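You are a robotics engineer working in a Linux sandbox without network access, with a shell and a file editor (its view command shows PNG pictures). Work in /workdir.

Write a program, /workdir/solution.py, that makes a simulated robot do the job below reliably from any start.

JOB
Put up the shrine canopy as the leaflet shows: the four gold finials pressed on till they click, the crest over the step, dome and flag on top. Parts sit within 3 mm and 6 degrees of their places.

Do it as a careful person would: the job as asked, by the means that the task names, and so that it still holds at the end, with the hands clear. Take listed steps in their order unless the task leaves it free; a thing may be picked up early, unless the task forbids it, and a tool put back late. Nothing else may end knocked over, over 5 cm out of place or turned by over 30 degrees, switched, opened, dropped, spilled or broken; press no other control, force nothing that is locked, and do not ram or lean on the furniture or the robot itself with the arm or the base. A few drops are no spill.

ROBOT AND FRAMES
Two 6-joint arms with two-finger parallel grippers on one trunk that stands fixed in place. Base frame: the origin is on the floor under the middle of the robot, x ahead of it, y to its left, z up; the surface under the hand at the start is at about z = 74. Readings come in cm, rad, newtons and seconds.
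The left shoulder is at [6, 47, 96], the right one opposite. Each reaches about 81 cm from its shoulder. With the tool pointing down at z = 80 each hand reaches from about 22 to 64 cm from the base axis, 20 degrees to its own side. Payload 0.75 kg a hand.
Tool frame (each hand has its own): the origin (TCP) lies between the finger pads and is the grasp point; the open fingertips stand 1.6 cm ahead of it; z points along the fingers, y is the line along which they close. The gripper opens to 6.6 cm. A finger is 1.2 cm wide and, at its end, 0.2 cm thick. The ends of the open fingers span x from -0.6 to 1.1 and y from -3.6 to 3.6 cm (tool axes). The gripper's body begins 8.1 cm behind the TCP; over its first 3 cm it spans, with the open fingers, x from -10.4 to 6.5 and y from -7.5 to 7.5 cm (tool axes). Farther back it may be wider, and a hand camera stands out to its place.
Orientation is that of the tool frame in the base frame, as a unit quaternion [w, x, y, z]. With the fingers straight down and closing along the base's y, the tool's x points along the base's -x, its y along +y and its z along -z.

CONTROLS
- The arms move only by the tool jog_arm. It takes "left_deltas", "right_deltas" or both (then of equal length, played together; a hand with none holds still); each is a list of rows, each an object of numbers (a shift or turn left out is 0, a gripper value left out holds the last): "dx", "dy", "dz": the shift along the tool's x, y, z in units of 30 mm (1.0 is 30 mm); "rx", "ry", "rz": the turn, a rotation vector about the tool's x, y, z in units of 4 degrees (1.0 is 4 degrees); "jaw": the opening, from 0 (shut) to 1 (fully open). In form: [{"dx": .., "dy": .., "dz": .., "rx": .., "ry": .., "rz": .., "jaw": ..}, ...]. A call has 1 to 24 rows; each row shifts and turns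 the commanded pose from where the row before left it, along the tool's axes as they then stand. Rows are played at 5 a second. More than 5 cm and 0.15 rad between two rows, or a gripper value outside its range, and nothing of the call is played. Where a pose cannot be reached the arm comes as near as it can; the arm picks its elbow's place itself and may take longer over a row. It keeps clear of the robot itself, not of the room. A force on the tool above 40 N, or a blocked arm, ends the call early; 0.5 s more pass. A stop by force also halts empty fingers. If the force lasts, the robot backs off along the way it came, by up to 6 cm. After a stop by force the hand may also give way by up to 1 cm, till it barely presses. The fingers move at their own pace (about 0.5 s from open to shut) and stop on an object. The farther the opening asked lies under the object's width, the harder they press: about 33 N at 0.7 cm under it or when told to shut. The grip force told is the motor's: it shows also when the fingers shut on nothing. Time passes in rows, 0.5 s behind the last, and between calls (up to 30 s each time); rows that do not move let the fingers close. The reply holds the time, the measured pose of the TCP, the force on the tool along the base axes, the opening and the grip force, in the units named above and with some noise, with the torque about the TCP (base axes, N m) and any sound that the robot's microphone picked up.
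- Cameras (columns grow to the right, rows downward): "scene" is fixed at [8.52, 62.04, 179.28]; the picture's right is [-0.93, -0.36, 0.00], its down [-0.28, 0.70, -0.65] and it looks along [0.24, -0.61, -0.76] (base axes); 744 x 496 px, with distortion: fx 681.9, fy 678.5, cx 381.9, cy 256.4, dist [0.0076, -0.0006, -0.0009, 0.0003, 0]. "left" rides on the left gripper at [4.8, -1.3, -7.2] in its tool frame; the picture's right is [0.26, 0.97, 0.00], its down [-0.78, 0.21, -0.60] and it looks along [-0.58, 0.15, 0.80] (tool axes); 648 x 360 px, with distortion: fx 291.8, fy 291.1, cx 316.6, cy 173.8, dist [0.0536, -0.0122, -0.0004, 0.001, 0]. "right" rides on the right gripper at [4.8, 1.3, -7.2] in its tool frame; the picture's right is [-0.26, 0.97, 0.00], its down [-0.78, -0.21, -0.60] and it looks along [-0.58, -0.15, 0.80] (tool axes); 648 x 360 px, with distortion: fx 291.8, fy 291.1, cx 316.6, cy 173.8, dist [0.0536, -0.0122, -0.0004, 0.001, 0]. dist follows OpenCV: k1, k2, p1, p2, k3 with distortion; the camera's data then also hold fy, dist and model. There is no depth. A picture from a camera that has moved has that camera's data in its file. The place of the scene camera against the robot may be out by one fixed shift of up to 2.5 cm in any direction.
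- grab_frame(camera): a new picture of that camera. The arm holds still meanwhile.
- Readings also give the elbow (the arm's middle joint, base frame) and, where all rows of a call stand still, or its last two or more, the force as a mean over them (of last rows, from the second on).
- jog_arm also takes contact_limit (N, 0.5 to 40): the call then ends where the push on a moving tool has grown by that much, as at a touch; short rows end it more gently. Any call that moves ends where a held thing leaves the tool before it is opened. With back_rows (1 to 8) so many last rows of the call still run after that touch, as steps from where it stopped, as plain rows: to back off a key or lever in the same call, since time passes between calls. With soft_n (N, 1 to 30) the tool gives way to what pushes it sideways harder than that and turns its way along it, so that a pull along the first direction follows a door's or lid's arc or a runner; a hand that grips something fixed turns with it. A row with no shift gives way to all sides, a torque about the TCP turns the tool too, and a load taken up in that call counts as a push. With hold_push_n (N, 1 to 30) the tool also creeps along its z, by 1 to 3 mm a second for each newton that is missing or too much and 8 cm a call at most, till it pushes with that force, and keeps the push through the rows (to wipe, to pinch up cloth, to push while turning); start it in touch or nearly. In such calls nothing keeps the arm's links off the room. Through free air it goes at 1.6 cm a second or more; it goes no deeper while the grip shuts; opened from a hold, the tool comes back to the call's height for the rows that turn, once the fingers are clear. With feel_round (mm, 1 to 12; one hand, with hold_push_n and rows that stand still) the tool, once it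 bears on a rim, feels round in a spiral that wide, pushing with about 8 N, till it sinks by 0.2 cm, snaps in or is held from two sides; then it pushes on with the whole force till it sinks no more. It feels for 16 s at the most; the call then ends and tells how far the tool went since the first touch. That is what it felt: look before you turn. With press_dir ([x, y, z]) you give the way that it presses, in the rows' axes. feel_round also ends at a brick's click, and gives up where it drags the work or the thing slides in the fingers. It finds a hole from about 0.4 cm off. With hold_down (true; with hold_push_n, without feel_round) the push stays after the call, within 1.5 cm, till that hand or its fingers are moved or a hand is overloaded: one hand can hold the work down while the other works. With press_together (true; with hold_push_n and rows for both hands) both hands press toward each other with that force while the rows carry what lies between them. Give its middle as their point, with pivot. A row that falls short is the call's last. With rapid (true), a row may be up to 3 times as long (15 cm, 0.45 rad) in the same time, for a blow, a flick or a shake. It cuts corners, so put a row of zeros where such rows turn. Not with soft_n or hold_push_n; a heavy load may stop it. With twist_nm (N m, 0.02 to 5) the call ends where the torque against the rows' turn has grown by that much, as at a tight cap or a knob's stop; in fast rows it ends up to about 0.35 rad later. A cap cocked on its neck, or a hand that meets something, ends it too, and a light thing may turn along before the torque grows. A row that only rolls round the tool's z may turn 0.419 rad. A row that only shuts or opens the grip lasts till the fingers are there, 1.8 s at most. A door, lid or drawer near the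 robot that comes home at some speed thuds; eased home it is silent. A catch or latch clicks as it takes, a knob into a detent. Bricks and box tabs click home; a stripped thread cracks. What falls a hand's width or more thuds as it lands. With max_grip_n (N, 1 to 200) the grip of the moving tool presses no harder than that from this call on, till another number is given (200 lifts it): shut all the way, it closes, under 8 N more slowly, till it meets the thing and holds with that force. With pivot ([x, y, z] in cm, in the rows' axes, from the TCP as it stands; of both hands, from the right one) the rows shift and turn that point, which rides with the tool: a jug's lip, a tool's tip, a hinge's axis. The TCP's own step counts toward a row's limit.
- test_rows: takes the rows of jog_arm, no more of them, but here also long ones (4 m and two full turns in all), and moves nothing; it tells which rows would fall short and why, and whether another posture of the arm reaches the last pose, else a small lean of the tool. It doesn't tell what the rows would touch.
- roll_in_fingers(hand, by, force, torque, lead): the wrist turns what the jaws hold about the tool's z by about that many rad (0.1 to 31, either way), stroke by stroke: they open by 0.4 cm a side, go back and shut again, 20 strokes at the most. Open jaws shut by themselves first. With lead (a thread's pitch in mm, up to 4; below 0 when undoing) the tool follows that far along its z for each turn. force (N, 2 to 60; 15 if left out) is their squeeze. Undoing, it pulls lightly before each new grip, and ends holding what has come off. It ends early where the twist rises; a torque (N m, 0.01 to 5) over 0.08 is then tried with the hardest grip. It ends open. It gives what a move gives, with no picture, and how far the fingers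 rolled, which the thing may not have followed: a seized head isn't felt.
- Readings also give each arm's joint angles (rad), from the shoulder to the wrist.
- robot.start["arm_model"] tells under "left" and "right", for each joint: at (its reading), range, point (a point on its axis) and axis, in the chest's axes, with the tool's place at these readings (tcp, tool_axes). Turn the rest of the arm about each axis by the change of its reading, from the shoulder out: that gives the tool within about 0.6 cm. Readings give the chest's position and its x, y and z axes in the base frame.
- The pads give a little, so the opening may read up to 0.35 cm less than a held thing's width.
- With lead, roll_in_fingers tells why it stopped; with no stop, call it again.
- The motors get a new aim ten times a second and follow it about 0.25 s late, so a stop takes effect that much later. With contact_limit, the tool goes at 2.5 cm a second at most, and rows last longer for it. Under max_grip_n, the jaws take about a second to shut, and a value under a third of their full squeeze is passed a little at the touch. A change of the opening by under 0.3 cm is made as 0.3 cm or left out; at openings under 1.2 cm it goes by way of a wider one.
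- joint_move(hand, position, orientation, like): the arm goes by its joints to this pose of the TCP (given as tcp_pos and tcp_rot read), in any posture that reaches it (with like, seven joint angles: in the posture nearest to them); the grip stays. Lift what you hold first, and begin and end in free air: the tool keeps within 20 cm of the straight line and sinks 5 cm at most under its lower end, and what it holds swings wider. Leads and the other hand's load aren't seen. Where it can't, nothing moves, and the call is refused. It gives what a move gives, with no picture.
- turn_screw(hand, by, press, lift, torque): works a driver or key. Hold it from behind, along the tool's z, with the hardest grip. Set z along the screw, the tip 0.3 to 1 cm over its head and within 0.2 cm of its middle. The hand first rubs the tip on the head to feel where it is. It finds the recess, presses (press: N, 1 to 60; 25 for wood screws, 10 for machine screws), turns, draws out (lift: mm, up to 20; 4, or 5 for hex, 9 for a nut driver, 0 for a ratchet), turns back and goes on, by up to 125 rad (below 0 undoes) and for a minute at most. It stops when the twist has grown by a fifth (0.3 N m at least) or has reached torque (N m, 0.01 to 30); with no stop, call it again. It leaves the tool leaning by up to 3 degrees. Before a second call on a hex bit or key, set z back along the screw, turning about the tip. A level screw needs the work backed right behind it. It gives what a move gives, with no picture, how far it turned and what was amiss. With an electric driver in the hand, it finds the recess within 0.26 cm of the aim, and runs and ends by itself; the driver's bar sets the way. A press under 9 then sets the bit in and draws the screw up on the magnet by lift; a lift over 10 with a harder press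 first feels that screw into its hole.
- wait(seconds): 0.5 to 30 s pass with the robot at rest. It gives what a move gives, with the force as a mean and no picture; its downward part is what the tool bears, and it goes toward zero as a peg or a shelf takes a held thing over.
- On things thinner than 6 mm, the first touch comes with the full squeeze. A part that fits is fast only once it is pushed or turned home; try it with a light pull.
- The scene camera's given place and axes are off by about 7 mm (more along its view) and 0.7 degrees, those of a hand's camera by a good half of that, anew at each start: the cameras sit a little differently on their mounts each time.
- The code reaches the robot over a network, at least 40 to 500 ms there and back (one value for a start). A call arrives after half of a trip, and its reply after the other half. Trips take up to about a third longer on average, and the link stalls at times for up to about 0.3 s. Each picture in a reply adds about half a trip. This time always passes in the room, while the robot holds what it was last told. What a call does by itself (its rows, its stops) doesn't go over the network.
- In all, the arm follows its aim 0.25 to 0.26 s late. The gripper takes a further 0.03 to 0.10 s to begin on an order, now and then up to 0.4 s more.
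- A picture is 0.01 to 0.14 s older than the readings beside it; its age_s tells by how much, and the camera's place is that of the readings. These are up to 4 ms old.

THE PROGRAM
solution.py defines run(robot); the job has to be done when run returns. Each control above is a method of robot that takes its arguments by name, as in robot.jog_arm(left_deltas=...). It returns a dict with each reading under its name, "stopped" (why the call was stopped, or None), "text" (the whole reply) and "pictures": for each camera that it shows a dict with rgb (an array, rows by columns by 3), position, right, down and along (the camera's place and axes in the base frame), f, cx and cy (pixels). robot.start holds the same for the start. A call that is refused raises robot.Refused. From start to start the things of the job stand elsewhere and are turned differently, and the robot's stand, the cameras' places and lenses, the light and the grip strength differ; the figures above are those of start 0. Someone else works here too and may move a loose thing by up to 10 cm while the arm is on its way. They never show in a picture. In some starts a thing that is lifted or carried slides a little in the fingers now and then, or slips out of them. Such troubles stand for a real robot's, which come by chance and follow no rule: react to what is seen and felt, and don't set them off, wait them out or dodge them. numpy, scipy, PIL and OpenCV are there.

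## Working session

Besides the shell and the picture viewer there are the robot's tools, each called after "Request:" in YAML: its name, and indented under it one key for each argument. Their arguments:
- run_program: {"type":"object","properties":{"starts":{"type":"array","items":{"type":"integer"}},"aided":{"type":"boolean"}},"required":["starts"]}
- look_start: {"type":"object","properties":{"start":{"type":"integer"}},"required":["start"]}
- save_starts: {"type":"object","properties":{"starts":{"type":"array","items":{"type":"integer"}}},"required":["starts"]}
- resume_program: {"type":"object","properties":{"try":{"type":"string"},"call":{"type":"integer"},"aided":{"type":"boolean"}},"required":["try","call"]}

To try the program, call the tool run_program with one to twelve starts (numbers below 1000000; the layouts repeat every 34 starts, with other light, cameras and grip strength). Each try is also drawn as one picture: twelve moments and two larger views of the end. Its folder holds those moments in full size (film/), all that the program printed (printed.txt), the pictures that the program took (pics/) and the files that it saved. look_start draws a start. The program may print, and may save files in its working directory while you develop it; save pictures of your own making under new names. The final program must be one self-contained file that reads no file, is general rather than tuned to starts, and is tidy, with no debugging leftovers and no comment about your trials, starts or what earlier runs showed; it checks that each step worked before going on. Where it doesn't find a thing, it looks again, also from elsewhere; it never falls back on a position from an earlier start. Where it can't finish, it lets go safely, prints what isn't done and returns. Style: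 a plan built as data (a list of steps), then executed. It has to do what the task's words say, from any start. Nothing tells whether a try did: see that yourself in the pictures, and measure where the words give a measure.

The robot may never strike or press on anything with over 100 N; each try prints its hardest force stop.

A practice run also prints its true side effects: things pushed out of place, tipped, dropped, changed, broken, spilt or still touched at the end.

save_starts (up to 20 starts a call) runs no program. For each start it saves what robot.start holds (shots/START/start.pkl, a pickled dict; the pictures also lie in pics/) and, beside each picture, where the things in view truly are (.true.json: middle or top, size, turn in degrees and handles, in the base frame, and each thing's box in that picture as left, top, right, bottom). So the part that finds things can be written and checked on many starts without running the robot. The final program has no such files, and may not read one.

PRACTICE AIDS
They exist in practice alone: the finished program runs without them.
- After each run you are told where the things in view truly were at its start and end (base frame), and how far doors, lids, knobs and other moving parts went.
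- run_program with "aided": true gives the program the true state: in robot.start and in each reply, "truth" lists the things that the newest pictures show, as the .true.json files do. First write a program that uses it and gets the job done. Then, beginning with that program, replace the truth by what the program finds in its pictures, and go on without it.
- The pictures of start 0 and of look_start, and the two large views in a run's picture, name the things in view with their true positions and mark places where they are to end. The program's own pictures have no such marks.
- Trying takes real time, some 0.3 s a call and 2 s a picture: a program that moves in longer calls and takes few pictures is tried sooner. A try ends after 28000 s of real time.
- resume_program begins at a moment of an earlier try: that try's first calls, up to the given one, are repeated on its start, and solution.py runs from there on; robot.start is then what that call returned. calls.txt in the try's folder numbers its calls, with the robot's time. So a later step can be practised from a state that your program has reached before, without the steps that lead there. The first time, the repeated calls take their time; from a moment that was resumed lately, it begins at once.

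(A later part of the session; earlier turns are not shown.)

```bash
cd /workdir && cat src/90_job.py
```

```text
# ---------------------------------------------------------------- the job

ASKEW = 3.5 * DEG  # A flag that is turned farther than this from its place is put right.


class Builder(Handler):
    """The steps of the job. A step that is done already does nothing, so the plan can be begun anew."""

    drawn, tray_home, recoveries = False, None, 0

    def begun(self):
        return any(thing.seat is not None for thing in self.world.things)

    def clear_hands(self):
        """Note what has slipped away, and take the hands out of tight spots, an empty one first."""
        for hand in HANDS:
            if self.held(hand) and self.world.gap[hand] < EMPTY:
                self.world.lose(self.held(hand))
        for hand in sorted(HANDS, key=lambda hand: bool(self.held(hand))):
            self.get_clear(hand)

    def recover(self, trouble):
        """Get the hands clear, and bring the model back in line with the table.

        Troubles that keep coming before the first part is seated cast doubt on the survey, which is then done anew.
        """
        world = self.world
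        self.clear_hands()
        self.recoveries += 1
        if self.recoveries >= 3 and not self.begun() and not any(map(self.held, HANDS)):
            self.surveyed, self.recoveries = False, 0
            self.survey()
        doubted = self.vouched = trouble.thing if isinstance(trouble, Astray) else None
        if doubted and doubted.parent in HANDS:
            if not self.confirm(doubted):
                self.lay_aside(doubted.parent)
        elif doubted and not doubted.lost:
            if doubted.parent is not None:
                world.loosen(doubted, SHAKEN)
            for thing in dict.fromkeys((doubted.root, doubted)):
                self.find(thing)
        for thing in world.things:
            if self.surveyed and thing.lost and thing.parent is None:
                self.find(thing)

    def lay_aside(self, hand, routes=None):
        """Set a part down where neither the plinth nor the shrine will be; the screen goes back into its tray."""
        world, part = self.world, self.held(hand)
        if part.name == "screen":
            self.seat(part, Place(world.named("parts tray"), SCREEN_SLOT, SYMMETRY["screen"]), np.eye(4))
        elif world.named("roof").seat is not None:
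            self.set_down(hand, routes, [])
        else:
            self.set_down(hand, routes, [world.named("plinth").pose] if self.drawn else self.plinth_way())

    def free_hands(self):
        for hand in filter(self.held, HANDS):
            self.lay_aside(hand)

    def seating_turn(self, hand, part, place):
        """The turn of the held part under which this hand can seat it best, and the cost."""
        costs = access(hand, part.name, place.needed(self.world, part), place.turns @ inv(part.pose),
                       np.full(len(place.turns), self.width[hand] + 0.1), self.obstacles([part]))
        return place.turns[costs.argmin()], costs.min()

    def take(self, parts, routes):
        """Pick up one of some like parts for a route or, if none allows that, in any way."""
        for _ in range(5):
            self.free_hands()
            cost, hand, part, *grasp = self.choose(parts, routes)
            if np.isinf(cost) or len(self.failed[hand]) > 1:
                cost, hand, part, *grasp = self.choose(parts, dict.fromkeys(HANDS, grasps_of(part.name).costs))
            if np.isfinite(cost):
                with suppress(NoWay):
                    return self.pick(hand, part, *grasp)
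            elif part.parent is None:
                self.find(part)
                self.pull_nearer(part)
        raise NoWay(f"no hand can take the {part.name}")

    def fetch(self, parts, place):
        """Get one of some like parts into a hand that can seat it; returns it and its turn."""
        routes, passes = self.routes(parts[0], place), 0
        for _ in range(10):
            part = next((part for part in parts if part.parent in HANDS), None)
            if part is None:
                on_base, on_table = ([part for part in parts if part.parent is on] for on in (place.base, None))
                self.take(on_base or on_table or parts, routes)
                continue
            hand = part.parent
            spin, cost = self.seating_turn(hand, part, place)
            cost += self.setbacks[hand]
            if cost > 12 and passes < 3 and self.hand_over(hand, part, routes, cost):
                passes += 1
            elif np.isfinite(cost):
                return part, spin
            else:
                self.setbacks[hand] += 3
                routes, passes = self.routes(part, place), 0
                self.lay_aside(hand, routes)
        raise NoWay(f"found no grasp in which the {parts[0].name} can be seated")

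    def offset(self, part, place):
        """The twist from a place to a part, under the turn that fits best; both faces of a plate look alike."""
        turns = SYMMETRY["railing"] if part.name in PLATES else place.turns
        off = inv(self.world.pose(place.base) @ place.seat @ turns) @ self.world.pose(part)
        return to_twist(off[off[:, 0, 0].argmax()]) * (1, 1, 1, 1, 1, part.name not in TURNED)

    def sits(self, part, place):
        """Whether a part is in its place; a finial need not be pressed home for that, nor the flag turned right."""
        off = self.offset(part, place)
        if part.name == "finial":
            return norm(off[:3] - (0, 0, CLICK)) < 0.45 and norm(off[3:]) < 10 * DEG
        if part.name == "flag":
            return norm(off[:3]) < 0.28 and lean_of(from_twist(off)) < 5 * DEG
        off[3] *= 0.6 if part.name == "screen" else 1
        return norm(off[:3]) < 0.28 and norm(off[3:]) < 5 * DEG

    def bring(self, parts, place):
        part, spin = self.fetch(parts, place)
        self.seat(part, place, spin)

    def seat(self, part, place, spin):
        """Seat a held part at a place, under a turn, and see that it sits there."""
        world = self.world
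        hand, seat = part.parent, place.seat if part.name in TURNED else place.seat @ spin
        self.setbacks[hand] += 2
        seating, snaps = Seating(self, hand, part, place.base, place.seat @ spin), self.snaps
        seating.run()
        self.setbacks.clear()
        if part.name == "flag":
            seating.square_up()
        if part.name == "finial" and self.snaps == snaps:
            self.press(hand, seating.seated(), PUSHES)
        else:
            self.relax(hand)
        rise = 0.06 + abs(seating.still_to_go()) / 2 + CLICK * (part.name == "finial")
        loose = spread(0.08, rise, 2, 4 if part.name == "flag" else 1)
        part.fast = self.snaps > snaps and part.name == "finial"
        world.put(part, seat, place.base, SEATED if part.fast else loose)
        self.let_go(hand)
        self.back_off(hand)
        self.look(hand, OTHER[hand])
        if not part.fast and (part.name in PLAY or not self.shows(part, 0.6) or not self.sits(part, place)):
            self.find(part)
        if not self.sits(part, place):
            raise Trouble(f"the {part.name} does not sit in its place")
        self.vouched = None

    def note_seated(self, part, place):
        world = self.world
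        if part.parent is not place.base:
            pose = inv(world.pose(place.base)) @ world.pose(part)
            if part.name in TURNED:  # A round part is taken to face as its base does; the flag's seat goes by that.
                pose = pose @ turn(2, -heading(pose[:, 0]))
            world.put(part, pose, place.base, SEATED)
        part.seat = place.seat

    def see_seated(self, part, place):
        """Look at a part that was seated before; it has to sit in its place still."""
        self.find(part)
        if not self.sits(part, place):
            raise Trouble(f"the {part.name} has come off")
        self.note_seated(part, place)

    def fit(self, name, base, seat):
        """Fill a seat of the shrine, unless a part sits in it already."""
        place = Place(self.world.named(base), seat, SYMMETRY[name])
        parts = [thing for thing in self.world.things if thing.name == name]
        while not any(part.seat is seat for part in parts):
            part = next((part for part in parts if part.parent not in HANDS and self.sits(part, place)), None)
            if part is None:
                self.bring([part for part in parts if part.seat is None and not part.fast], place)
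            else:
                self.note_seated(part, place)

    def best_hand(self, part, tools, gaps, extra=0):
        """The hand, and which of some tool poses, to work on a part with the finger tips."""
        obstacles = self.obstacles([part])
        costs = {hand: access(hand, part.name, np.eye(4), tools, gaps, obstacles) + strain(hand, tools)
                 + extra + self.setbacks[hand] for hand in HANDS}
        hand = min(HANDS, key=lambda hand: costs[hand].min())
        if np.isinf(costs[hand].min()):
            raise NoWay(f"no hand can get at the {part.name}")
        self.setbacks[hand] += 2
        self.park(OTHER[hand])
        return hand, costs[hand].argmin()

    def set_upright(self, screen, place):
        """Centre the top of the screen between the finger tips, without squeezing it."""
        tools = place.needed(self.world, screen) @ ASTRIDE
        hand, index = self.best_hand(screen, tools, np.full(len(tools), SWAY))
        self.reach_for(hand, place.base, place.seat @ ASTRIDE[index], SWAY)
        self.jaws(hand, 0.8 + 1.4 * abs(ASTRIDE[index, 1, 2]))
        self.jaws(hand, opening(SWAY))
        self.world.put(screen, place.seat, place.base, SEATED)
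        self.back_off(hand)

    def check_screen(self, base, seat):
        """Before the roof goes on, see whether a pillar has tipped the screen in its slot, and put that right."""
        world, screen, roof = self.world, self.world.named("screen"), self.world.named("roof")
        place = Place(world.named(base), seat, SYMMETRY["screen"])
        if roof.parent is not None or roof.pose[2, 3] > TABLE + PILLAR_TOP:
            return
        with suppress(NoWay):
            for tries_left in (3, 2, 1, 0):
                world.put(screen, screen.pose, screen.parent, KNOCKED)
                self.find(screen)
                if not tries_left or not self.sits(screen, place) or abs(self.offset(screen, place)[3]) < 2.2 * DEG:
                    break
                self.set_upright(screen, place)
        self.setbacks.clear()
        self.fit("screen", base, seat)

    def press_shoulder(self, part):
        """Press on a finial's shoulder with the finger tips."""
        tools = self.world.pose(part) @ ON_SHOULDER
        hand, index = self.best_hand(part, tools, np.full(len(tools), KNOB), 15 * lean_of(tools @ DOWN) ** 2)
        tool = ON_SHOULDER[index]
        self.reach_for(hand, part, shift(0, 0, 0.3) @ tool, KNOB)
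        self.jaws(hand, KNOB)
        part.fast = self.press(hand, self.world.pose(part) @ tool, PUSHES)
        self.jaws(hand, opening(KNOB))
        self.back_off(hand)

    def seen_down(self, part, place, allowed):
        """Measure a finial's height afresh; tell whether it is no more than so much above its seat."""
        self.world.put(part, place.seat, place.base, spread(0.05, CLICK, 2, 1))
        part.fast = False
        self.see_seated(part, place)
        return self.offset(part, place)[2] < allowed

    def press_home(self, seat):
        """Press a finial that gave no snap again, until it gives one or is seen to be down."""
        part = next(thing for thing in self.world.things if thing.seat is seat)
        place = Place(part.parent, seat, SYMMETRY[part.name])
        for allowed in (0.06, 0.1, 0.14, 0.18):
            if not part.fast:
                self.press_shoulder(part)
                self.world.put(part, seat, place.base, SEATED)
                part.fast = part.fast or self.seen_down(part, place, allowed)
        if not part.fast:
            raise Trouble("the finial does not snap home")
        part.seat = seat
        self.setbacks.clear()

    def check_finials(self):
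        """Press again a finial that is seen to stand high and, after a pop, each in turn until the snap is back."""
        if self.snaps >= len(CORNERS) and self.world.named("dome").seat is not None:
            return
        for part in [thing for thing in self.world.things if thing.name == "finial"]:
            place = Place(part.parent, part.seat, SYMMETRY["finial"])
            part.fast = self.snaps >= len(CORNERS) and self.seen_down(part, place, CLICK / 2)
            self.press_home(place.seat)
        self.snaps = len(CORNERS)

    def point_flag(self, seat):
        """Turn the flag in its hole, by its collar, until the pennant points the right way."""
        world, flag, grasps = self.world, self.world.named("flag"), grasps_of("flag")
        place, by_collar = Place(flag.parent, seat, SYMMETRY["flag"]), grasps.widths == COLLAR
        for _ in range(10):
            twist = self.offset(flag, place)[5]
            if abs(twist) < ASKEW:
                return
            tools, step = grasps.tools[by_collar], turn(2, np.clip(-twist, -0.5, 0.5))
            hand, index = self.best_hand(flag, world.pose(flag) @ tools, grasps.widths[by_collar],
                                         grasps.costs[by_collar])
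            self.lay_hold(hand, flag, tools[index], COLLAR)
            hold = inv(world.pose(flag)) @ world.tool(hand)
            self.glide(hand, world.pose(flag) @ step @ hold, 0.4, inv(hold)[:3, 3])
            self.let_go(hand)
            world.put(flag, flag.pose @ step, place.base, spread(0.05, 0.05, 2, 4))
            self.back_off(hand)
            self.forget_failures()
            self.setbacks.clear()
            self.see_seated(flag, place)
        raise Trouble("the flag does not turn")

    def plinth_way(self):
        """Poses of the plinth from where it is to where both arms reach it well, clear of the trays."""
        world, plinth = self.world, self.world.named("plinth")
        trays = Scene(world.placed(world.named(name) for name in BOARDS[:2]))
        goals = shift(max(33.0, world.trays_x() - 11), np.arange(-45, 20), TABLE) @ turn(2, -90 * DEG)
        ways = np.array([[between(plinth.pose, goal, share) for share in np.linspace(0, 1, 8)] for goal in goals])
        room = trays.room(carried(shape_balls(plinth.shape), ways))
        tight = np.maximum(0, np.minimum(0.5, room[:, 0]) - room.min(1)) + np.maximum(0, 1.5 - room[:, -1])
        return ways[(np.abs(goals[:, 1, 3]) + 20 * tight).argmin()]

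    def clear_way(self, name, height):
        """Move the dome or the flag if it is in the plinth's way or, after that, would end up behind the shrine."""
        world, thing = self.world, self.world.named(name)
        if self.begun():
            return
        way = self.plinth_way()
        routes = self.routes(thing, Place(None, way[-1] @ shift(0, 0, height), SYMMETRY[name]))
        if thing.parent not in HANDS:
            swept = Scene([(SHAPES["plinth"], pose) for pose in way])
            if (self.route_cost(thing, world.pose(thing), routes, way) < 14 if self.drawn
                    else thing.parent or swept.room(carried(shape_balls(thing.shape), thing.pose)) > 2.5):
                return
        if name == "dome" and thing.parent is None and self.stow_dome(thing):
            return
        if thing.parent not in HANDS:
            self.take([thing], dict.fromkeys(HANDS, grasps_of(name).costs))
        self.lay_aside(thing.parent, routes)

    def stow_dome(self, dome):
        """Put the dome into its hole in the roof's tray, if that is free and within reach; tell whether it was."""
        world, roof = self.world, self.world.named("roof")
        hole = Place(world.named("roof tray"), shift(*DOME_HOLE, TRAY_TOP), SYMMETRY["dome"])
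        self.find(roof)
        room = Scene(world.placed([roof])).room(carried(shape_balls(dome.shape), hole.needed(world, dome)))
        if room < 0.3 or self.choose([dome], self.routes(dome, hole))[0] >= 14:
            return False
        self.bring([dome], hole)
        return True

    def draw_plinth(self):
        plinth = self.world.named("plinth")
        goal = self.plinth_way()[-1]
        for _ in range(5):
            if apart_by(plinth.pose, goal) < (4.5 if self.drawn else 1.8):
                self.drawn = True
                return
            self.free_hands()
            self.draw(plinth, goal, [t for t in self.world.family(plinth) if t.name in ("plinth", "railing", "screen")])
        raise Trouble("the plinth does not come nearer")

    def draw_tray(self, goal):
        tray = self.world.named("parts tray")
        self.free_hands()
        self.draw(tray, goal, [thing for thing in self.world.family(tray) if thing.name == "railing"])

    def reach_screen(self, base, seat):
        """Draw the parts tray towards the left arm until that can take the screen."""
        world, tray, screen = self.world, self.world.named("parts tray"), self.world.named("screen")
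        place = Place(world.named(base), seat, SYMMETRY["screen"])
        while screen.parent is tray and self.choose([screen], self.routes(screen, place))[0] > 12:
            self.tray_home = tray.pose if self.tray_home is None else self.tray_home
            if apart_by(tray.pose, self.tray_home) > 11:
                return
            self.draw_tray(shift(*3.4 * unit(SHOULDER["left"][:2] - world.pose(screen)[:2, 3]), 0) @ tray.pose)

    def return_tray(self):
        tray = self.world.named("parts tray")
        for _ in range(4):
            if self.tray_home is None or norm((tray.pose - self.tray_home)[:2, 3]) < 3.8:
                self.tray_home = None
                return
            self.draw_tray(between(self.tray_home, tray.pose, 2.5 / apart_by(tray.pose, self.tray_home)))
        raise Trouble("the tray does not go back")

    def inspect(self):
        """Look the top of the shrine over from both sides."""
        world, flag = self.world, self.world.named("flag")
        places = {part: Place(part.parent, part.seat, SYMMETRY[part.name]) for part in (world.named("crest"), flag)}
        for hand in HANDS:
            self.park(OTHER[hand])
            self.watch(hand, flag, hand, stay=np.inf)
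            self.look(hand)
            if self.relocate(flag):
                raise Astray(flag)
            self.insist(*map(world.named, ("plinth", "roof", "crest", "dome", "flag")))
        for part, place in places.items():
            if not self.sits(part, place):
                part.seat = None
                raise Trouble(f"the {part.name} has shifted")
        if abs(self.offset(flag, places[flag])[5]) > ASKEW:
            raise Trouble("the flag has turned")
        if self.snaps < len(CORNERS):
            raise Trouble("a finial has sprung")

    def stand_back(self):
        """Take the hands well clear, to where the cameras see under the roof, and tell of what looks amiss there."""
        world, plinth = self.world, self.world.named("plinth")
        middle = plinth.pose[:3, 3] + (0, 0, 12)
        for hand in HANDS:
            self.park(hand)
        for hand, side in zip(HANDS, (-1, 1)):
            corner = unit(plinth.pose[:3, :3] @ (side, -0.6, 0.3))
            postures, costs = self.viewpoints(hand, middle, (32, 39), corner)
            self.go_to_best(hand, postures, costs - 12 * unit(forward(hand, postures)[:, :3, 3] - middle) @ corner)
        self.look(*HANDS)
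        for part in world.things:  # The screen stands too deep in the roof's shade to be judged now.
            if part.name in ("railing", "pillar") and self.shows(part) is False:
                print(f"A {part.name} looks out of place.")

    def give_up(self):
        """Let go of all that is held, on the table if there is no better place, and take the hands clear."""
        for attempt, hand in product(range(4), HANDS):
            with suppress(Trouble):
                self.clear_hands()
                if self.held(hand) and attempt:
                    self.set_down(hand, None, [])
                elif self.held(hand):
                    self.lay_aside(hand)
                self.park(hand)
```

View /workdir/tmp/m1.png

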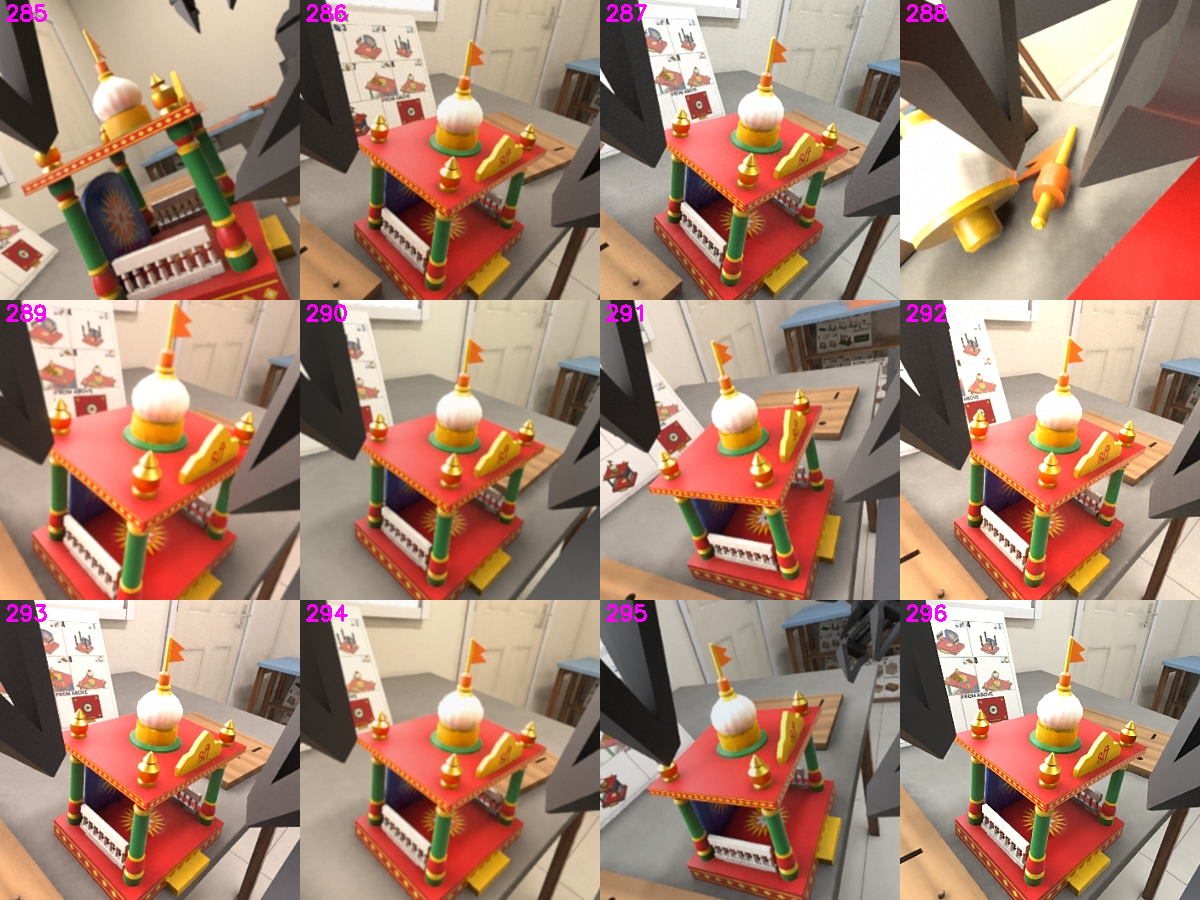

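```bash
cd /workdir && cat src/80_handling.py
```

```text
# ---------------------------------------------------------------- handling the parts

GRIPPED = np.array([0.15, 0.08, 0.15, 1.2 * DEG, 2.5 * DEG, 1.2 * DEG])
SLIPPED = np.array([0.1, 0.015, 0.1, 0.3 * DEG, 1.5 * DEG, 0.3 * DEG])
BUMPED = spread(0.06, 0.002, 0.01, 0.3)
SHAKEN = spread(0.1, 0.02, 1, 0.5)
KNOCKED = spread(0.06, 0.04, 3, 0.6)
SEEN_FROM_AFAR = spread(0.07, 0.02, 1.2, 1.0)
EMPTY = 0.15
# A finial is too small for two hands; it passes from one to the other by way of these spots on the roof.
RELAY = shift([-6.2, 6.2], 0, ROOF_TOP)


@dataclass
class Place:
    """A seat on a base, and the turns of a part under which it fits there."""
    base: Thing
    seat: np.ndarray
    turns: np.ndarray

    def needed(self, world, part):
        """How far a hand has to bring a part; the flag drops the last bit."""
        return world.pose(self.base) @ self.seat @ shift(0, 0, 0.35 * (part.name == "flag"))


class Handler(Scout):
    """Takes parts, passes them from hand to hand, and draws boards over the table."""

    def __init__(self, robot):
        super().__init__(robot)
        self.width, self.setbacks = dict.fromkeys(HANDS, 0.0), Counter()
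        self.forget_failures()

    def taking_costs(self, hand, part, pose, more=()):
        """What each grasp costs with a part at a pose; those like one that just failed cost more."""
        grasps = grasps_of(part.name)
        costs = access(hand, part.name, pose, grasps.tools, grasps.widths, self.obstacles([part]) + list(more))
        costs += strain(hand, pose @ grasps.tools)
        for tool in self.failed[hand]:
            costs += 4 * np.exp(-norm((pose @ grasps.tools - tool) * (1, 1, 1, 0.1), axis=(1, 2)) ** 2)
        return costs

    def placing_costs(self, hand, part, poses):
        """What it costs, for each grasp, to leave a part in the best of some poses."""
        grasps = grasps_of(part.name)
        return grasps.costs + grasps.best_of_kind(np.min([self.taking_costs(hand, part, pose) for pose in poses], 0))

    def routes(self, part, place):
        """For each hand and grasp, what it costs to get from there to a place, with two hand-overs at most."""
        poses = [place.needed(self.world, part)]
        direct = {hand: self.placing_costs(hand, part, poses) + self.setbacks[hand] for hand in HANDS}
        if part.name == "finial":
            poses = self.world.pose(place.base) @ RELAY
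            return {hand: np.minimum(direct[hand], self.placing_costs(hand, part, poses) + HAND_OVER - 1)
                    for hand in HANDS}
        return with_hand_over(part.name, with_hand_over(part.name, direct))

    def choose(self, parts, routes):
        """The least cost of taking one of some parts on a route, and the hand, part, leaning and grasp for it."""
        takes = []
        for part, hand in product(parts, HANDS):
            for lean, extra in leanings(part):
                costs = extra + self.taking_costs(hand, part, self.world.pose(part) @ lean) + routes[hand]
                takes.append((costs.min(), hand, part, lean, costs.argmin()))
        return min(takes, key=lambda take: take[0])

    def route_cost(self, part, pose, routes, way):
        """The least cost of taking a part from a pose once the shrine stands at the end of the plinth's way."""
        shrine = [(SHRINE, end) for end in way[-1:]]
        return min((self.taking_costs(hand, part, pose, shrine) + routes[hand]).min() for hand in HANDS)

    def reach_for(self, hand, part, grasp, width):
        """Bring the open fingers round a part, guided by their own camera."""
        world, planned = self.world, self.world.pose(part) @ grasp
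        joints, cost = solve(hand, planned)
        joints, apart = solve(hand, planned @ shift(0, 0, -BACK_OFF), joints)
        if np.isinf(cost + apart):
            raise NoWay(f"the {part.name} is out of reach")
        self.jaws(hand, opening(width))
        self.travel(hand, joints)
        if part.parent not in HANDS:
            world.loosen(part, SEEN_FROM_AFAR)
        for stages in ((BACK_OFF, 2.0), (0,)):
            self.look(hand)
            if norm((world.pose(part) @ grasp - planned)[:3, 3]) > 1.5:
                raise Trouble(f"the {part.name} has moved")
            if stages[0]:
                self.insist(part)
            for back in stages:
                if not self.close_in(hand, world.pose(part) @ grasp, back):
                    raise Astray(part)

    def close_in(self, hand, goal, back):
        """Take the tool to a pose, or so far back from it; tell whether nothing held it off."""
        goal = goal @ shift(0, 0, -back)
        for move in range(3):
            miss = (inv(self.world.tool(hand)) @ goal)[:3, 3]
            off = norm(miss * (1, 1, 0 if back else 1))
            if move and (abs(miss[2]) > 1.2 or self.push_on(hand) > 11):
                self.relax(hand)
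                return norm(miss) < 0.7
            if off < (0.3 if back == BACK_OFF else 0.13) and abs(miss[2]) < 0.8:
                break
            if move:
                self.nudge(hand, goal[:3, 3] - self.world.tool(hand)[:3, 3])
            else:
                self.glide(hand, goal)
        return True

    def grip(self, hand, part, grasp, width):
        """Shut the fingers; they centre the part and turn it to lie flat between them."""
        world = self.world
        self.jaws(hand, 0)
        self.width[hand] = world.gap[hand]
        if not max(0.05, width - 0.55) < world.gap[hand] < width + 0.35:
            self.jaws(hand, opening(width))
            raise Astray(part)
        off = to_twist(inv(world.tool(hand)) @ world.pose(part) @ grasp)
        return from_twist(off * (1, 0, 1, 0, 1, 0)) @ inv(grasp)

    def lay_hold(self, hand, part, grasp, width, play=0):
        """Reach for a part and grip it. A hand whose last tries failed aims a little to one side, then the other."""
        aside = (0, 0.2, -0.2)[len(self.failed[hand]) % 3]
        self.failed[hand].append(self.world.pose(part) @ grasp)
        self.reach_for(hand, part, grasp @ shift(0, aside, 0), width + play)
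        return self.grip(hand, part, grasp, width)

    def forget_failures(self):
        self.failed = {hand: [] for hand in HANDS}

    def pick(self, hand, part, lean, index):
        world, grasps = self.world, grasps_of(part.name)
        grasp, width, base = grasps.tools[index], grasps.widths[index], part.parent
        self.park(OTHER[hand])
        held = self.lay_hold(hand, part, lean @ grasp, width, 2 * norm((lean @ grasp - grasp)[:3, 3]))
        world.put(part, held @ lean, hand, GRIPPED)
        self.lift(hand)
        self.forget_failures()
        if base is not None:
            world.loosen(base.root, 2 * BUMPED)
        self.look(hand)

    def pull_nearer(self, part):
        """Pinch a loose part askew, where no proper grasp reaches it, and pull it towards the shoulder."""
        world, grasps, takes = self.world, grasps_of(part.name), []
        tools = part.pose @ grasps.tools
        tips, widths = shift(apply(tools, [(0, 0, 1.2)])[:, 0]), grasps.widths + 0.7
        for hand, swivel in product(HANDS, (-45, -30, -15, 15, 30, 45)):
            askew = tips @ turn(2, swivel * DEG) @ inv(tips) @ tools
            costs = abs(swivel) / 10 + access(hand, part.name, np.eye(4), askew, widths, self.obstacles([]))
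            takes.append((costs.min(), hand, askew[costs.argmin()], widths[costs.argmin()]))
        cost, hand, tool, width = min(takes, key=lambda take: take[0])
        if np.isinf(cost):
            raise NoWay(f"no hand can reach the {part.name}")
        self.park(OTHER[hand])
        self.reach_for(hand, part, inv(part.pose) @ tool, width)
        self.jaws(hand, 0)
        step = shift(*5 * unit((SHOULDER[hand] - tool[:3, 3])[:2]), 0)
        self.glide(hand, shift(0, 0, 0.4) @ step @ world.tool(hand))
        self.jaws(hand, opening(width))
        world.put(part, step @ part.pose, None, spread(1.0, 0.2, 5, 20))
        self.back_off(hand)
        self.find(part)

    def let_go(self, hand):
        self.jaws(hand, opening(self.width[hand] + 0.1))

    def lift(self, hand):
        """Draw the held part out of its seat and up; at the end of the arm's reach, also a little inwards."""
        for height in (DEPTH[self.held(hand).name] + 0.3, LIFT - 0.3):
            goal = shift(0, 0, height) @ self.world.tool(hand)
            short = max(0, 0.45 - inverse(hand, goal)[1])
            self.glide(hand, shift(short * unit(SHOULDER[hand] - goal[:3, 3])) @ goal, step=0.6)

    def back_off(self, hand):
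        self.glide(hand, self.world.tool(hand) @ shift(0, 0, -BACK_OFF))

    def get_clear(self, hand):
        """Take a hand out of a tight spot: straight up with a part, backwards without."""
        part, gap = self.held(hand), self.world.gap[hand]
        if not part and gap > EMPTY and self.reply[f"{hand}_finger_force"] > 4:
            self.jaws(hand, opening(gap))
        if self.room(hand).at(self.posture(hand)) < 1.0:
            with suppress(Trouble):
                if part:
                    self.lift(hand)
                else:
                    self.back_off(hand)

    def free_spots(self, part, way):
        """Poses in which a part can rest off the plinth's way; a finial also on the roof, the roof only on its tray."""
        world = self.world
        if part.name == "roof":
            return world.pose(world.named("roof tray")) @ ROOF_SPOT @ turn(2, np.arange(-12, 13, 4) * DEG)
        rests = np.concatenate([turn(2, RNG.uniform(0, 7, 1500)) @ poses[0] for poses, _ in resting_poses(part.name)])
        left, right = (world.named(name).pose[1, 3] for name in BOARDS[:2])
        spots = RNG.uniform((-17, right - 25, 0), (12, left + 25, 0), (len(rests), 3)) + (world.trays_x(), 0, TABLE)
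        taken = Scene(self.obstacles(world.family(part)) + [(SHRINE, pose) for pose in way], hulls=True)
        poses = shift(spots) @ rests
        poses = poses[taken.room(carried(shape_balls(part.shape), poses)) > 2.5]
        if part.name == "finial" and not len(way):
            roof = world.pose(world.named("roof"))
            poses = np.concatenate([roof @ spot @ SYMMETRY[part.name] for spot in RELAY] + [poses])
        return poses

    def set_down(self, hand, routes, way):
        """Lay a held part on a free spot from which, given routes, it can be taken on one."""
        world, part = self.world, self.held(hand)
        poses = shift(0, 0, 0.15) @ self.free_spots(part, way)
        tools = poses @ inv(part.pose)
        costs = access(hand, part.name, np.eye(4), tools, np.full(len(tools), self.width[hand] + 0.1),
                       self.obstacles(world.family(part)))
        spots = np.nonzero(costs < costs.min(initial=np.inf) + 4)[0][:40]
        costs = [costs[k] + (self.route_cost(part, poses[k], routes, way) if routes else 0) for k in spots]
        if not np.isfinite(costs).any():
            raise NoWay(f"there is no spot to lay the {part.name} on")
        tool = tools[spots[np.argmin(costs)]]
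        self.park(OTHER[hand])
        self.travel(hand, solve(hand, shift(0, 0, 3) @ tool, solve(hand, tool)[0])[0])
        self.look(hand)
        self.glide(hand, tool)
        self.let_go(hand)
        world.put(part, world.pose(part), None, spread(0.7, 0.3, 8, 8))
        self.back_off(hand)
        self.find(part)

    def meeting(self, giver, part, grasp):
        """A posture of the giving arm in which the other can come for the part in a grasp."""
        taker, count, front = OTHER[giver], 4000, self.world.trays_x() - 12
        poses = shift(RNG.uniform((front, -20, 88), (front + 16, 20, 112), (count, 3)))
        poses[:, :3, :3] = Rotation.random(count, RNG).as_matrix()
        beside = norm((poses - self.world.named("plinth").pose)[:, :2, 3], axis=1)
        cost, postures = 0.06 * (poses[:, 2, 3] - 88) + 0.15 * np.maximum(0, 16 - beside), {}
        for hand, tool in ((giver, inv(part.pose)), (taker, grasp)):
            joints, awkward = solve(hand, poses @ tool)
            back, apart = solve(hand, poses @ tool @ shift(0, 0, -BACK_OFF), joints)
            cost += awkward + np.where((apart < 0.8) & (back[:, 4] * joints[:, 4] > 0.05), 0, np.inf)
            postures[hand] = np.stack([joints, back], 1)
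        cost += 0.1 * np.abs(postures[giver][:, 0] - self.posture(giver)).sum(1)
        rooms = {giver: Room(giver, self.obstacles([part]), self.width[giver], [(part.shape, part.pose)]),
                 taker: Room(taker, self.obstacles([part]), FULL_GAP)}
        for k in np.argsort(cost)[:min(60, np.isfinite(cost).sum())]:
            arm = Room(taker, [(ARM, links(giver, postures[giver][k, 0])[3])], FULL_GAP)
            if all(rooms[h].at(postures[h][k], 4).min() > 3 for h in HANDS) and arm.at(postures[taker][k]).min() > 2:
                return postures[giver][k, 0]
        return None

    def hand_over(self, giver, part, routes, limit):
        """Pass a part to the other hand if a route from there costs less than a limit; tell whether it did."""
        world, grasps, taker = self.world, grasps_of(part.name), OTHER[giver]
        costs = HAND_OVER + routes[taker] + clash(part.name, inv(part.pose), self.width[giver] + 0.1)
        for index in np.argsort(costs)[:min(12, (costs < limit).sum())]:
            grasp, width = grasps.tools[index], grasps.widths[index]
            posture = self.meeting(giver, part, grasp)
            if posture is not None:
                break
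        else:
            return False
        self.park(taker)
        self.travel(giver, posture)
        world.loosen(part, SLIPPED)
        self.look(giver)
        self.watch(taker, part, taker, grasp[:3, 3])
        self.look(taker)
        self.reach_for(taker, part, grasp, width)
        world.put(part, self.grip(taker, part, grasp, width), taker, GRIPPED)
        self.let_go(giver)
        self.back_off(giver)
        self.look(giver, taker)
        return True

    def handle_for(self, board, goal, handles):
        """The handle, hand and grasp to draw a board with, and how far towards a pose they take it."""
        world = self.world
        for share, limit in ((1, 9), (0.6, 9), (0.3, 18)):
            end, takes = between(board.pose, goal, share), []
            for handle, hand in product(handles, HANDS):
                grasps, there = grasps_of(handle.name), end @ inv(board.pose) @ world.pose(handle)
                costs = grasps.costs * (handle is board) + self.taking_costs(hand, handle, world.pose(handle)) + access(
                    hand, handle.name, there, grasps.tools, grasps.widths, self.obstacles(world.family(board)))
                takes.append((costs.min(), handle, hand, costs.argmin(), end))
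            cost, *best = min(takes, key=lambda take: take[0])
            if cost < limit + 4 * max(map(len, self.failed.values())):
                return best
        raise NoWay(f"the {board.name} cannot be drawn")

    def draw(self, board, goal, handles):
        """Draw a board over the table towards a pose, holding it by itself or by a part on it."""
        world = self.world
        handle, hand, index, end = self.handle_for(board, goal, handles)
        grasp, width = grasps_of(handle.name).tools[index], grasps_of(handle.name).widths[index]
        self.park(OTHER[hand])
        way = np.array([between(board.pose, end, share) for share in (0, 0.5, 1)])
        tools = way @ inv(board.pose) @ world.pose(handle) @ grasp
        self.watch(OTHER[hand], board, None, work=[tools, tools @ shift(0, 0, -BACK_OFF - 3)])
        self.lay_hold(hand, handle, grasp, width)
        hold, height = inv(board.pose) @ world.tool(hand), world.tool(hand)[2, 3]
        try:
            for _ in range(int(apart_by(board.pose, end) / 2.5) + 2):
                left = apart_by(board.pose, end)
                if left < 0.8:
                    break
                pose = between(board.pose, end, min(1 + 0.4 / left, 3.5 / left))
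                tool = pose @ hold
                tool[2, 3] = height + 0.1
                self.glide(hand, tool, step=0.6)
                board.pose = pose
                world.loosen(board, spread(0.4, 0.05, 0.5, 3))
                self.look(hand, OTHER[hand])
                self.insist(board)
                if world.gap[hand] < self.width[hand] - 0.5:
                    raise Trouble(f"the {board.name} slipped from the fingers")
            self.forget_failures()
            self.relax(hand)
            self.jaws(hand, opening(width))
        finally:
            level = shift(*board.pose[:2, 3], TABLE) @ turn(2, heading(board.pose[:, 0]))
            world.put(board, level, None, ON_TABLE)
        self.back_off(hand)
        self.look(hand, OTHER[hand])
```

```bash
cd /workdir && wc -l runs/060_start288/calls.txt && cut -c1-150 runs/060_start288/calls.txt | sed -n '95,150p'; cat dev/x_far.py; cat dev/build.sh
```

```text
433 runs/060_start288/calls.txt
95 223.7 s joint_move
96 225.4 s jog_arm
97 228.1 s joint_move
98 229.2 s wait
99 229.2 s grab_frame
100 234.6 s joint_move
101 235.6 s wait
102 235.7 s grab_frame
103 241.0 s joint_move
104 242.1 s wait
105 242.1 s grab_frame
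106 247.6 s joint_move
107 248.7 s wait
108 248.7 s grab_frame
109 255.2 s joint_move
110 256.2 s wait
111 256.2 s grab_frame
112 263.1 s joint_move
113 264.2 s wait
114 265.3 s jog_arm
115 270.7 s jog_arm
116 271.8 s wait
117 271.8 s grab_frame
118 273.5 s jog_arm
119 274.4 s jog_arm
120 275.4 s jog_arm
121 275.4 s grab_frame
122 276.9 s jog_arm
123 277.8 s jog_arm
124 279.0 s jog_arm
125 281.1 s jog_arm
126 281.2 s grab_frame
127 281.3 s grab_frame
128 283.6 s jog_arm
129 283.6 s grab_frame
130 283.8 s grab_frame
131 286.0 s jog_arm
132 286.1 s grab_frame
133 286.3 s grab_frame
134 288.6 s jog_arm
135 288.6 s grab_frame
136 288.7 s grab_frame
137 290.9 s jog_arm
138 290.9 s grab_frame
139 291.1 s grab_frame
140 293.0 s jog_arm
141 293.1 s grab_frame
142 293.2 s grab_frame
143 294.2 s jog_arm
144 295.4 s jog_arm
145 297.6 s jog_arm
146 297.6 s grab_frame
147 297.8 s grab_frame
148 300.2 s joint_move
149 301.2 s wait
150 302.4 s jog_arm


# ---- test hook: begin from a resumed moment, tell the holds on boards, stop after the screen
_hf=Handler.handle_for
def _handle_for(s,board,goal,handles):
    r=_hf(s,board,goal,handles); g=grasps_of(r[0].name)
    print('hold',r[0].name,r[1],'cost',g.costs[r[2]],'lean %.0f'%np.degrees(lean_of(g.tools[r[2]]@DOWN)),board.pose[:2,3],'->',r[3][:2,3]); return r
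Handler.handle_for=_handle_for
PLAN[:]=PLAN[:8]
_run2=run
def run(robot):
    st=dict(robot.wait(seconds=0.5)); st['pictures']={h:robot.grab_frame(camera=h)['pictures'][h] for h in HANDS}
    class R:
        start=st; Refused=robot.Refused
        def __getattr__(s,n): return getattr(robot,n)
    _run2(R())
#!/bin/bash
# build.sh [extra files]: src + harness -> dev/lib.py and (with extras) solution.py
cd /workdir; cat src/*.py dev/spy.py > dev/lib.py
cat src/*.py dev/spy.py "$@" > solution.py
```

```bash
cd /workdir && for f in runs/0[4-6]*_start*/printed.txt; do grep -H "left the tool\|slipped" $f; done | sed 's/runs\///; s/\/printed.txt//; s/; the commanded.*//' | cut -c1-140 | tail -50; grep -n "^BOARDS\|^PLATES\|^TURNED\|^PLAY" src/*.py; sed -n '150,200p' runs/060_start288/calls.txt | tr '\n' ';'
```

```text
040_start138:flag: stopped in row 4 (right hand): the held thing left the tool
044_start109:dome: stopped in row 5 (right hand): the held thing left the tool
045_start158:dome: stopped in row 7 (right hand): the held thing left the tool
045_start162:roof: stopped in row 7 (right hand): the held thing left the tool
046_start163:flag: stopped (right hand): the held thing left the tool
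046_start165:dome: stopped in row 6 (right hand): the held thing left the tool
046_start169:get the dome out of the way: stopped in row 7 (left hand): the held thing left the tool
049_start200:dome: stopped in row 1 (right hand): the held thing left the tool
049_start204:roof: stopped in row 6 (right hand): the held thing left the tool
049_start204:roof: stopped in row 6 (right hand): the held thing left the tool
049_start204:flag: stopped (right hand): the held thing left the tool
050_start212:flag: stopped (right hand): the held thing left the tool
050_start217:dome: stopped in row 18 (right hand): the held thing left the tool
051_start226:flag: stopped in row 9 (right hand): the held thing left the tool
052_start238:dome: stopped in row 7 (right hand): the held thing left the tool
052_start242:get the dome out of the way: stopped in row 4 (right hand): the held thing left the tool
060_start288:get the dome out of the way: stopped (right hand): the held thing left the tool
060_start290:get the dome out of the way: stopped in row 7 (right hand): the held thing left the tool
src/20_shapes.py:160:TURNED, PLATES = ("pillar", "finial", "dome"), ("screen", "railing", "crest")
src/20_shapes.py:169:BOARDS = ("parts tray", "roof tray", "plinth")
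src/45_finding.py:21:PLAY = {"flag": (turn(2, np.arange(24, 340, 12) * DEG), spread(0.05, 0.05, 3, 5)),
150 302.4 s jog_arm;151 304.0 s joint_move;152 305.1 s wait;153 305.1 s grab_frame;154 309.6 s joint_move;155 310.6 s wait;156 310.7 s grab_frame;157 316.0 s joint_move;158 317.0 s wait;159 317.1 s grab_frame;160 321.3 s joint_move;161 322.4 s wait;162 322.5 s grab_frame;163 326.2 s joint_move;164 328.2 s joint_move;165 329.2 s wait;166 331.0 s joint_move;167 332.1 s wait;168 332.1 s grab_frame;169 334.6 s joint_move;170 335.7 s wait;171 335.7 s grab_frame;172 338.1 s joint_move;173 339.1 s wait;174 340.6 s joint_move;175 341.6 s wait;176 341.7 s grab_frame;177 343.9 s joint_move;178 345.0 s wait;179 345.0 s grab_frame;180 347.0 s joint_move;181 348.1 s wait;182 348.1 s grab_frame;183 351.3 s jog_arm;184 352.3 s wait;185 352.4 s grab_frame;186 360.4 s jog_arm;187 361.4 s wait;188 361.5 s grab_frame;189 366.4 s jog_arm;190 367.5 s wait;191 367.5 s grab_frame;192 375.8 s jog_arm;193 376.8 s jog_arm;194 377.8 s wait;195 378.0 s grab_frame;196 379.4 s joint_move;197 380.5 s wait;198 380.5 s grab_frame;199 385.2 s joint_move;200 386.8 s joint_move;
```

```bash
cd /workdir && cat src/65_scout.py
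```

```text
# ---------------------------------------------------------------- looking round

def grazing(sights, normal):
    """The cost of seeing a face with this normal, if there is one, at a flat angle."""
    return 0 if normal is None else 40 * np.maximum(0, 0.6 - np.abs(unit(sights) @ normal))


class Scout(Rig):
    """Brings the cameras to where they are needed, and finds what is lost."""

    def __init__(self, robot):
        super().__init__(robot)
        self.visited, self.surveyed = {hand: [self.posture(hand)] for hand in HANDS}, False

    def clear_view(self, hand):
        """Open empty fingers, if there is room for that, so that they hide less from their camera."""
        narrow = self.world.gap[hand] < FULL_GAP - 1 and not self.held(hand)
        if narrow and self.room(hand, gap=FULL_GAP).at(self.posture(hand)) > 1.2:
            self.jaws(hand, FULL_GAP)

    def viewpoints(self, hand, target, distances, normal, work=()):
        """Postures that show a point on a face from different sides, and how awkward each is.

        They leave room for the other arm to bring its tool to the poses in work.
        """
        self.clear_view(hand)
        mount = self.world.mount(hand)
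        turns = np.array([turn(2, way * DEG) @ turn(1, -tilt * DEG) @ DOWN @ turn(2, roll * DEG) for way, tilt, roll
                          in product(range(0, 360, 20), range(0, 106, 15), (-90, -45, 0, 45, 90, 160, 200))])
        foci = apply(mount, [(0, -0.15 * distance, distance) for distance in distances])
        tools = np.concatenate([shift(target) @ turns @ shift(-focus) for focus in foci])
        sight = (tools @ mount)[:, :3, 3] - target
        joints, cost = solve(hand, tools)
        cost += 0.15 * np.abs(joints - self.posture(hand)).sum(1) + grazing(sight, normal)
        cost += 5 * (joints[:, 2] < STRETCHED + 0.1) + 3 * (spare_turn(joints) < 0.17)
        order = np.argsort(cost)[:min(400, np.isfinite(cost).sum())]
        if len(order):
            other = [shape for joints in solve(OTHER[hand], np.reshape(work, (-1, 4, 4)))[0]
                     for shape in arm_shapes(links(OTHER[hand], joints), FULL_GAP)]
            order = order[self.room(hand, other).at(joints[order]) > 2.4]
        cells = np.c_[heading(sight) // 0.7, unit(sight)[:, 2] // 0.3, norm(sight, axis=1) // 7][order]
        best = order[np.sort(np.unique(cells, axis=0, return_index=True)[1])]
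        return joints[best], cost[best]

    def go_to_best(self, hand, postures, costs):
        for k in np.argsort(costs)[:3]:
            with suppress(NoWay):
                if norm(postures[k] - self.posture(hand)) > 0.01:
                    self.travel(hand, postures[k])
                return

    def watch(self, hand, thing, other, point=(0, 0, 0), stay=0.0, work=()):
        """Bring a camera to where it tells most about a point of a thing against another frame."""
        world = self.world
        target = apply(world.pose(thing), [(np.array(point) + thing.shape.middle) / 2])[0]
        normal = world.pose(thing)[:3, 1] if thing.name in PLATES else None
        postures, costs = self.viewpoints(hand, target, (16, 23, 32, 45), normal, work)
        postures = np.vstack([self.posture(hand), postures[:24]])
        costs = np.r_[grazing(world.camera(hand)[:3, 3] - target, normal), costs[:24] + 1]
        costs += np.where(norm(postures - postures[0], axis=1) < 0.3, stay, 0)
        kept = world.snapshot()
        world.loosen(thing, spread(0.2, 0.2, 2, 2))
        weights = (1, 1, 0.5, 3, 3, 0 if thing.name in TURNED else 4)
        doubts = [norm(world.foresee(hand, joints, thing, other, point) * weights) for joints in postures]
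        world.restore(kept)
        self.go_to_best(hand, postures, np.log(doubts) + 0.06 * costs)

    def scan(self, hand, target, distance):
        """Look down on a point from a posture unlike the former ones, and seek there what is lost."""
        world = self.world
        self.park(OTHER[hand])
        postures, costs = self.viewpoints(hand, np.asarray(target), (distance, 1.25 * distance), (0, 0, 1))
        novelty = norm(postures[:, None] - self.visited[hand], axis=2).min(1)
        self.go_to_best(hand, postures, 0.5 * costs - np.minimum(novelty, 1.2))
        self.visited[hand].append(self.posture(hand))
        self.look(hand)
        for thing in world.things:
            if not world.calibrated and thing.name in ("dome", "flag") and self.shows(thing) is False:
                world.put(thing, NOWHERE, None, SEATED)
            if thing.parent is None and thing.lost and (thing.name in BOARDS or not world.blind()):
                locate(world, self.view, thing)

    def nearest_hand(self, point):
        free = [hand for hand in HANDS if not self.held(hand)]
        return min(free, key=lambda hand: norm(SHOULDER[hand][:2] - point[:2]))

    def relocate(self, thing):
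        """Take another pose for a thing if that suits the last picture clearly better; tell whether one did."""
        world, seen = self.world, {}
        before, tally = world.snapshot(), world.tally(self.sights[-1], thing)
        if thing.parent is None and thing.name not in BOARDS:
            world.lose(thing)
            seen = locate(world, self.view, thing, max(20, 1.2 * worth_of(*tally) + 12))
            if not seen:
                world.restore(before)
        elif thing.name in PLAY and thing.parent not in HANDS:
            poses, sigma = PLAY[thing.name]
            seen = try_poses(world, self.view, thing, thing.pose @ poses, sigma, clearly_better(*tally))
        self.sights[-1].update(seen)
        return bool(seen)

    def confirm(self, thing):
        """Look at a thing from other sides; tell whether it is where the model has it."""
        hand, votes = self.nearest_hand(self.world.pose(thing)[:, 3]), []
        enough = 0.55 if thing.parent is None else 0.45
        self.park(OTHER[hand])
        while len(votes) < 4 and votes.count(True) < 2 and votes.count(False) < 2:
            self.watch(hand, thing, hand, stay=np.inf)
            self.look(hand)
            votes = [None] * (len(votes) + 1) if self.relocate(thing) else votes + [self.shows(thing, enough)]
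        votes[-1] = self.shows(thing, enough)
        return votes.count(True) >= max(1, votes.count(False))

    def find(self, thing):
        """Make sure of a thing; if need be search the table for it, first where it was last."""
        world, misses = self.world, 0
        last = thing.last_seen if thing.lost else world.pose(thing)
        while thing.lost or not self.confirm(thing):
            if not thing.lost:
                world.lose(thing)
            thing.last_seen = last
            middle = 46 if world.blind() else world.trays_x()
            targets = [(middle + x, y, TABLE) for x in (-12, 10) for y in (-20, -45, 5, -65, 30)]
            if last is not None:
                targets = [last[:3, 3]] * 3 + sorted(targets, key=lambda target: norm(target - last[:3, 3]))
            if misses >= 2 * len(targets):
                raise Trouble(f"the {thing.name} is nowhere to be seen")
            target, misses = targets[misses % len(targets)], misses + 1
            self.scan(self.nearest_hand(target), target, 30)

    def survey(self):
        """Find all things; the views from many postures also tell the errors of the arms."""
        world = self.world
        if self.surveyed:
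            return
        for hand in HANDS:
            self.park(hand)
        for hand, y in (("left", 25), ("left", 0), ("right", -20), ("right", -45)):
            self.scan(hand, (46, y, TABLE), 42)
        for name in BOARDS:
            if world.named(name).lost:
                self.find(world.named(name))
        self.backdrop = shift(world.trays_x() + 17, 0, TABLE)
        world.distrust()  # Distant views serve to find things, but are too coarse to measure by.
        for hand, tray in zip(HANDS[::-1], BOARDS[1::-1]):
            for name in (tray, "plinth") * 3:
                self.scan(hand, world.named(name).pose[:3, 3] - np.r_[RNG.uniform((0, -5), (12, 5)), 0], 28)
                self.relocate(world.named(name))
                if self.shows(world.named(name)) is False:
                    self.find(world.named(name))
        world.calibrated = True
        for name in ("flag", "dome"):
            self.find(world.named(name))
            self.backdrop[0, 3] = max(self.backdrop[0, 3], world.named(name).pose[0, 3] + 8)
        roof = world.named("roof")  # It helps to tell how its tray is turned, but lies loose on it.
        world.put(roof, world.pose(roof), None, ON_TABLE)
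        self.surveyed = True
```

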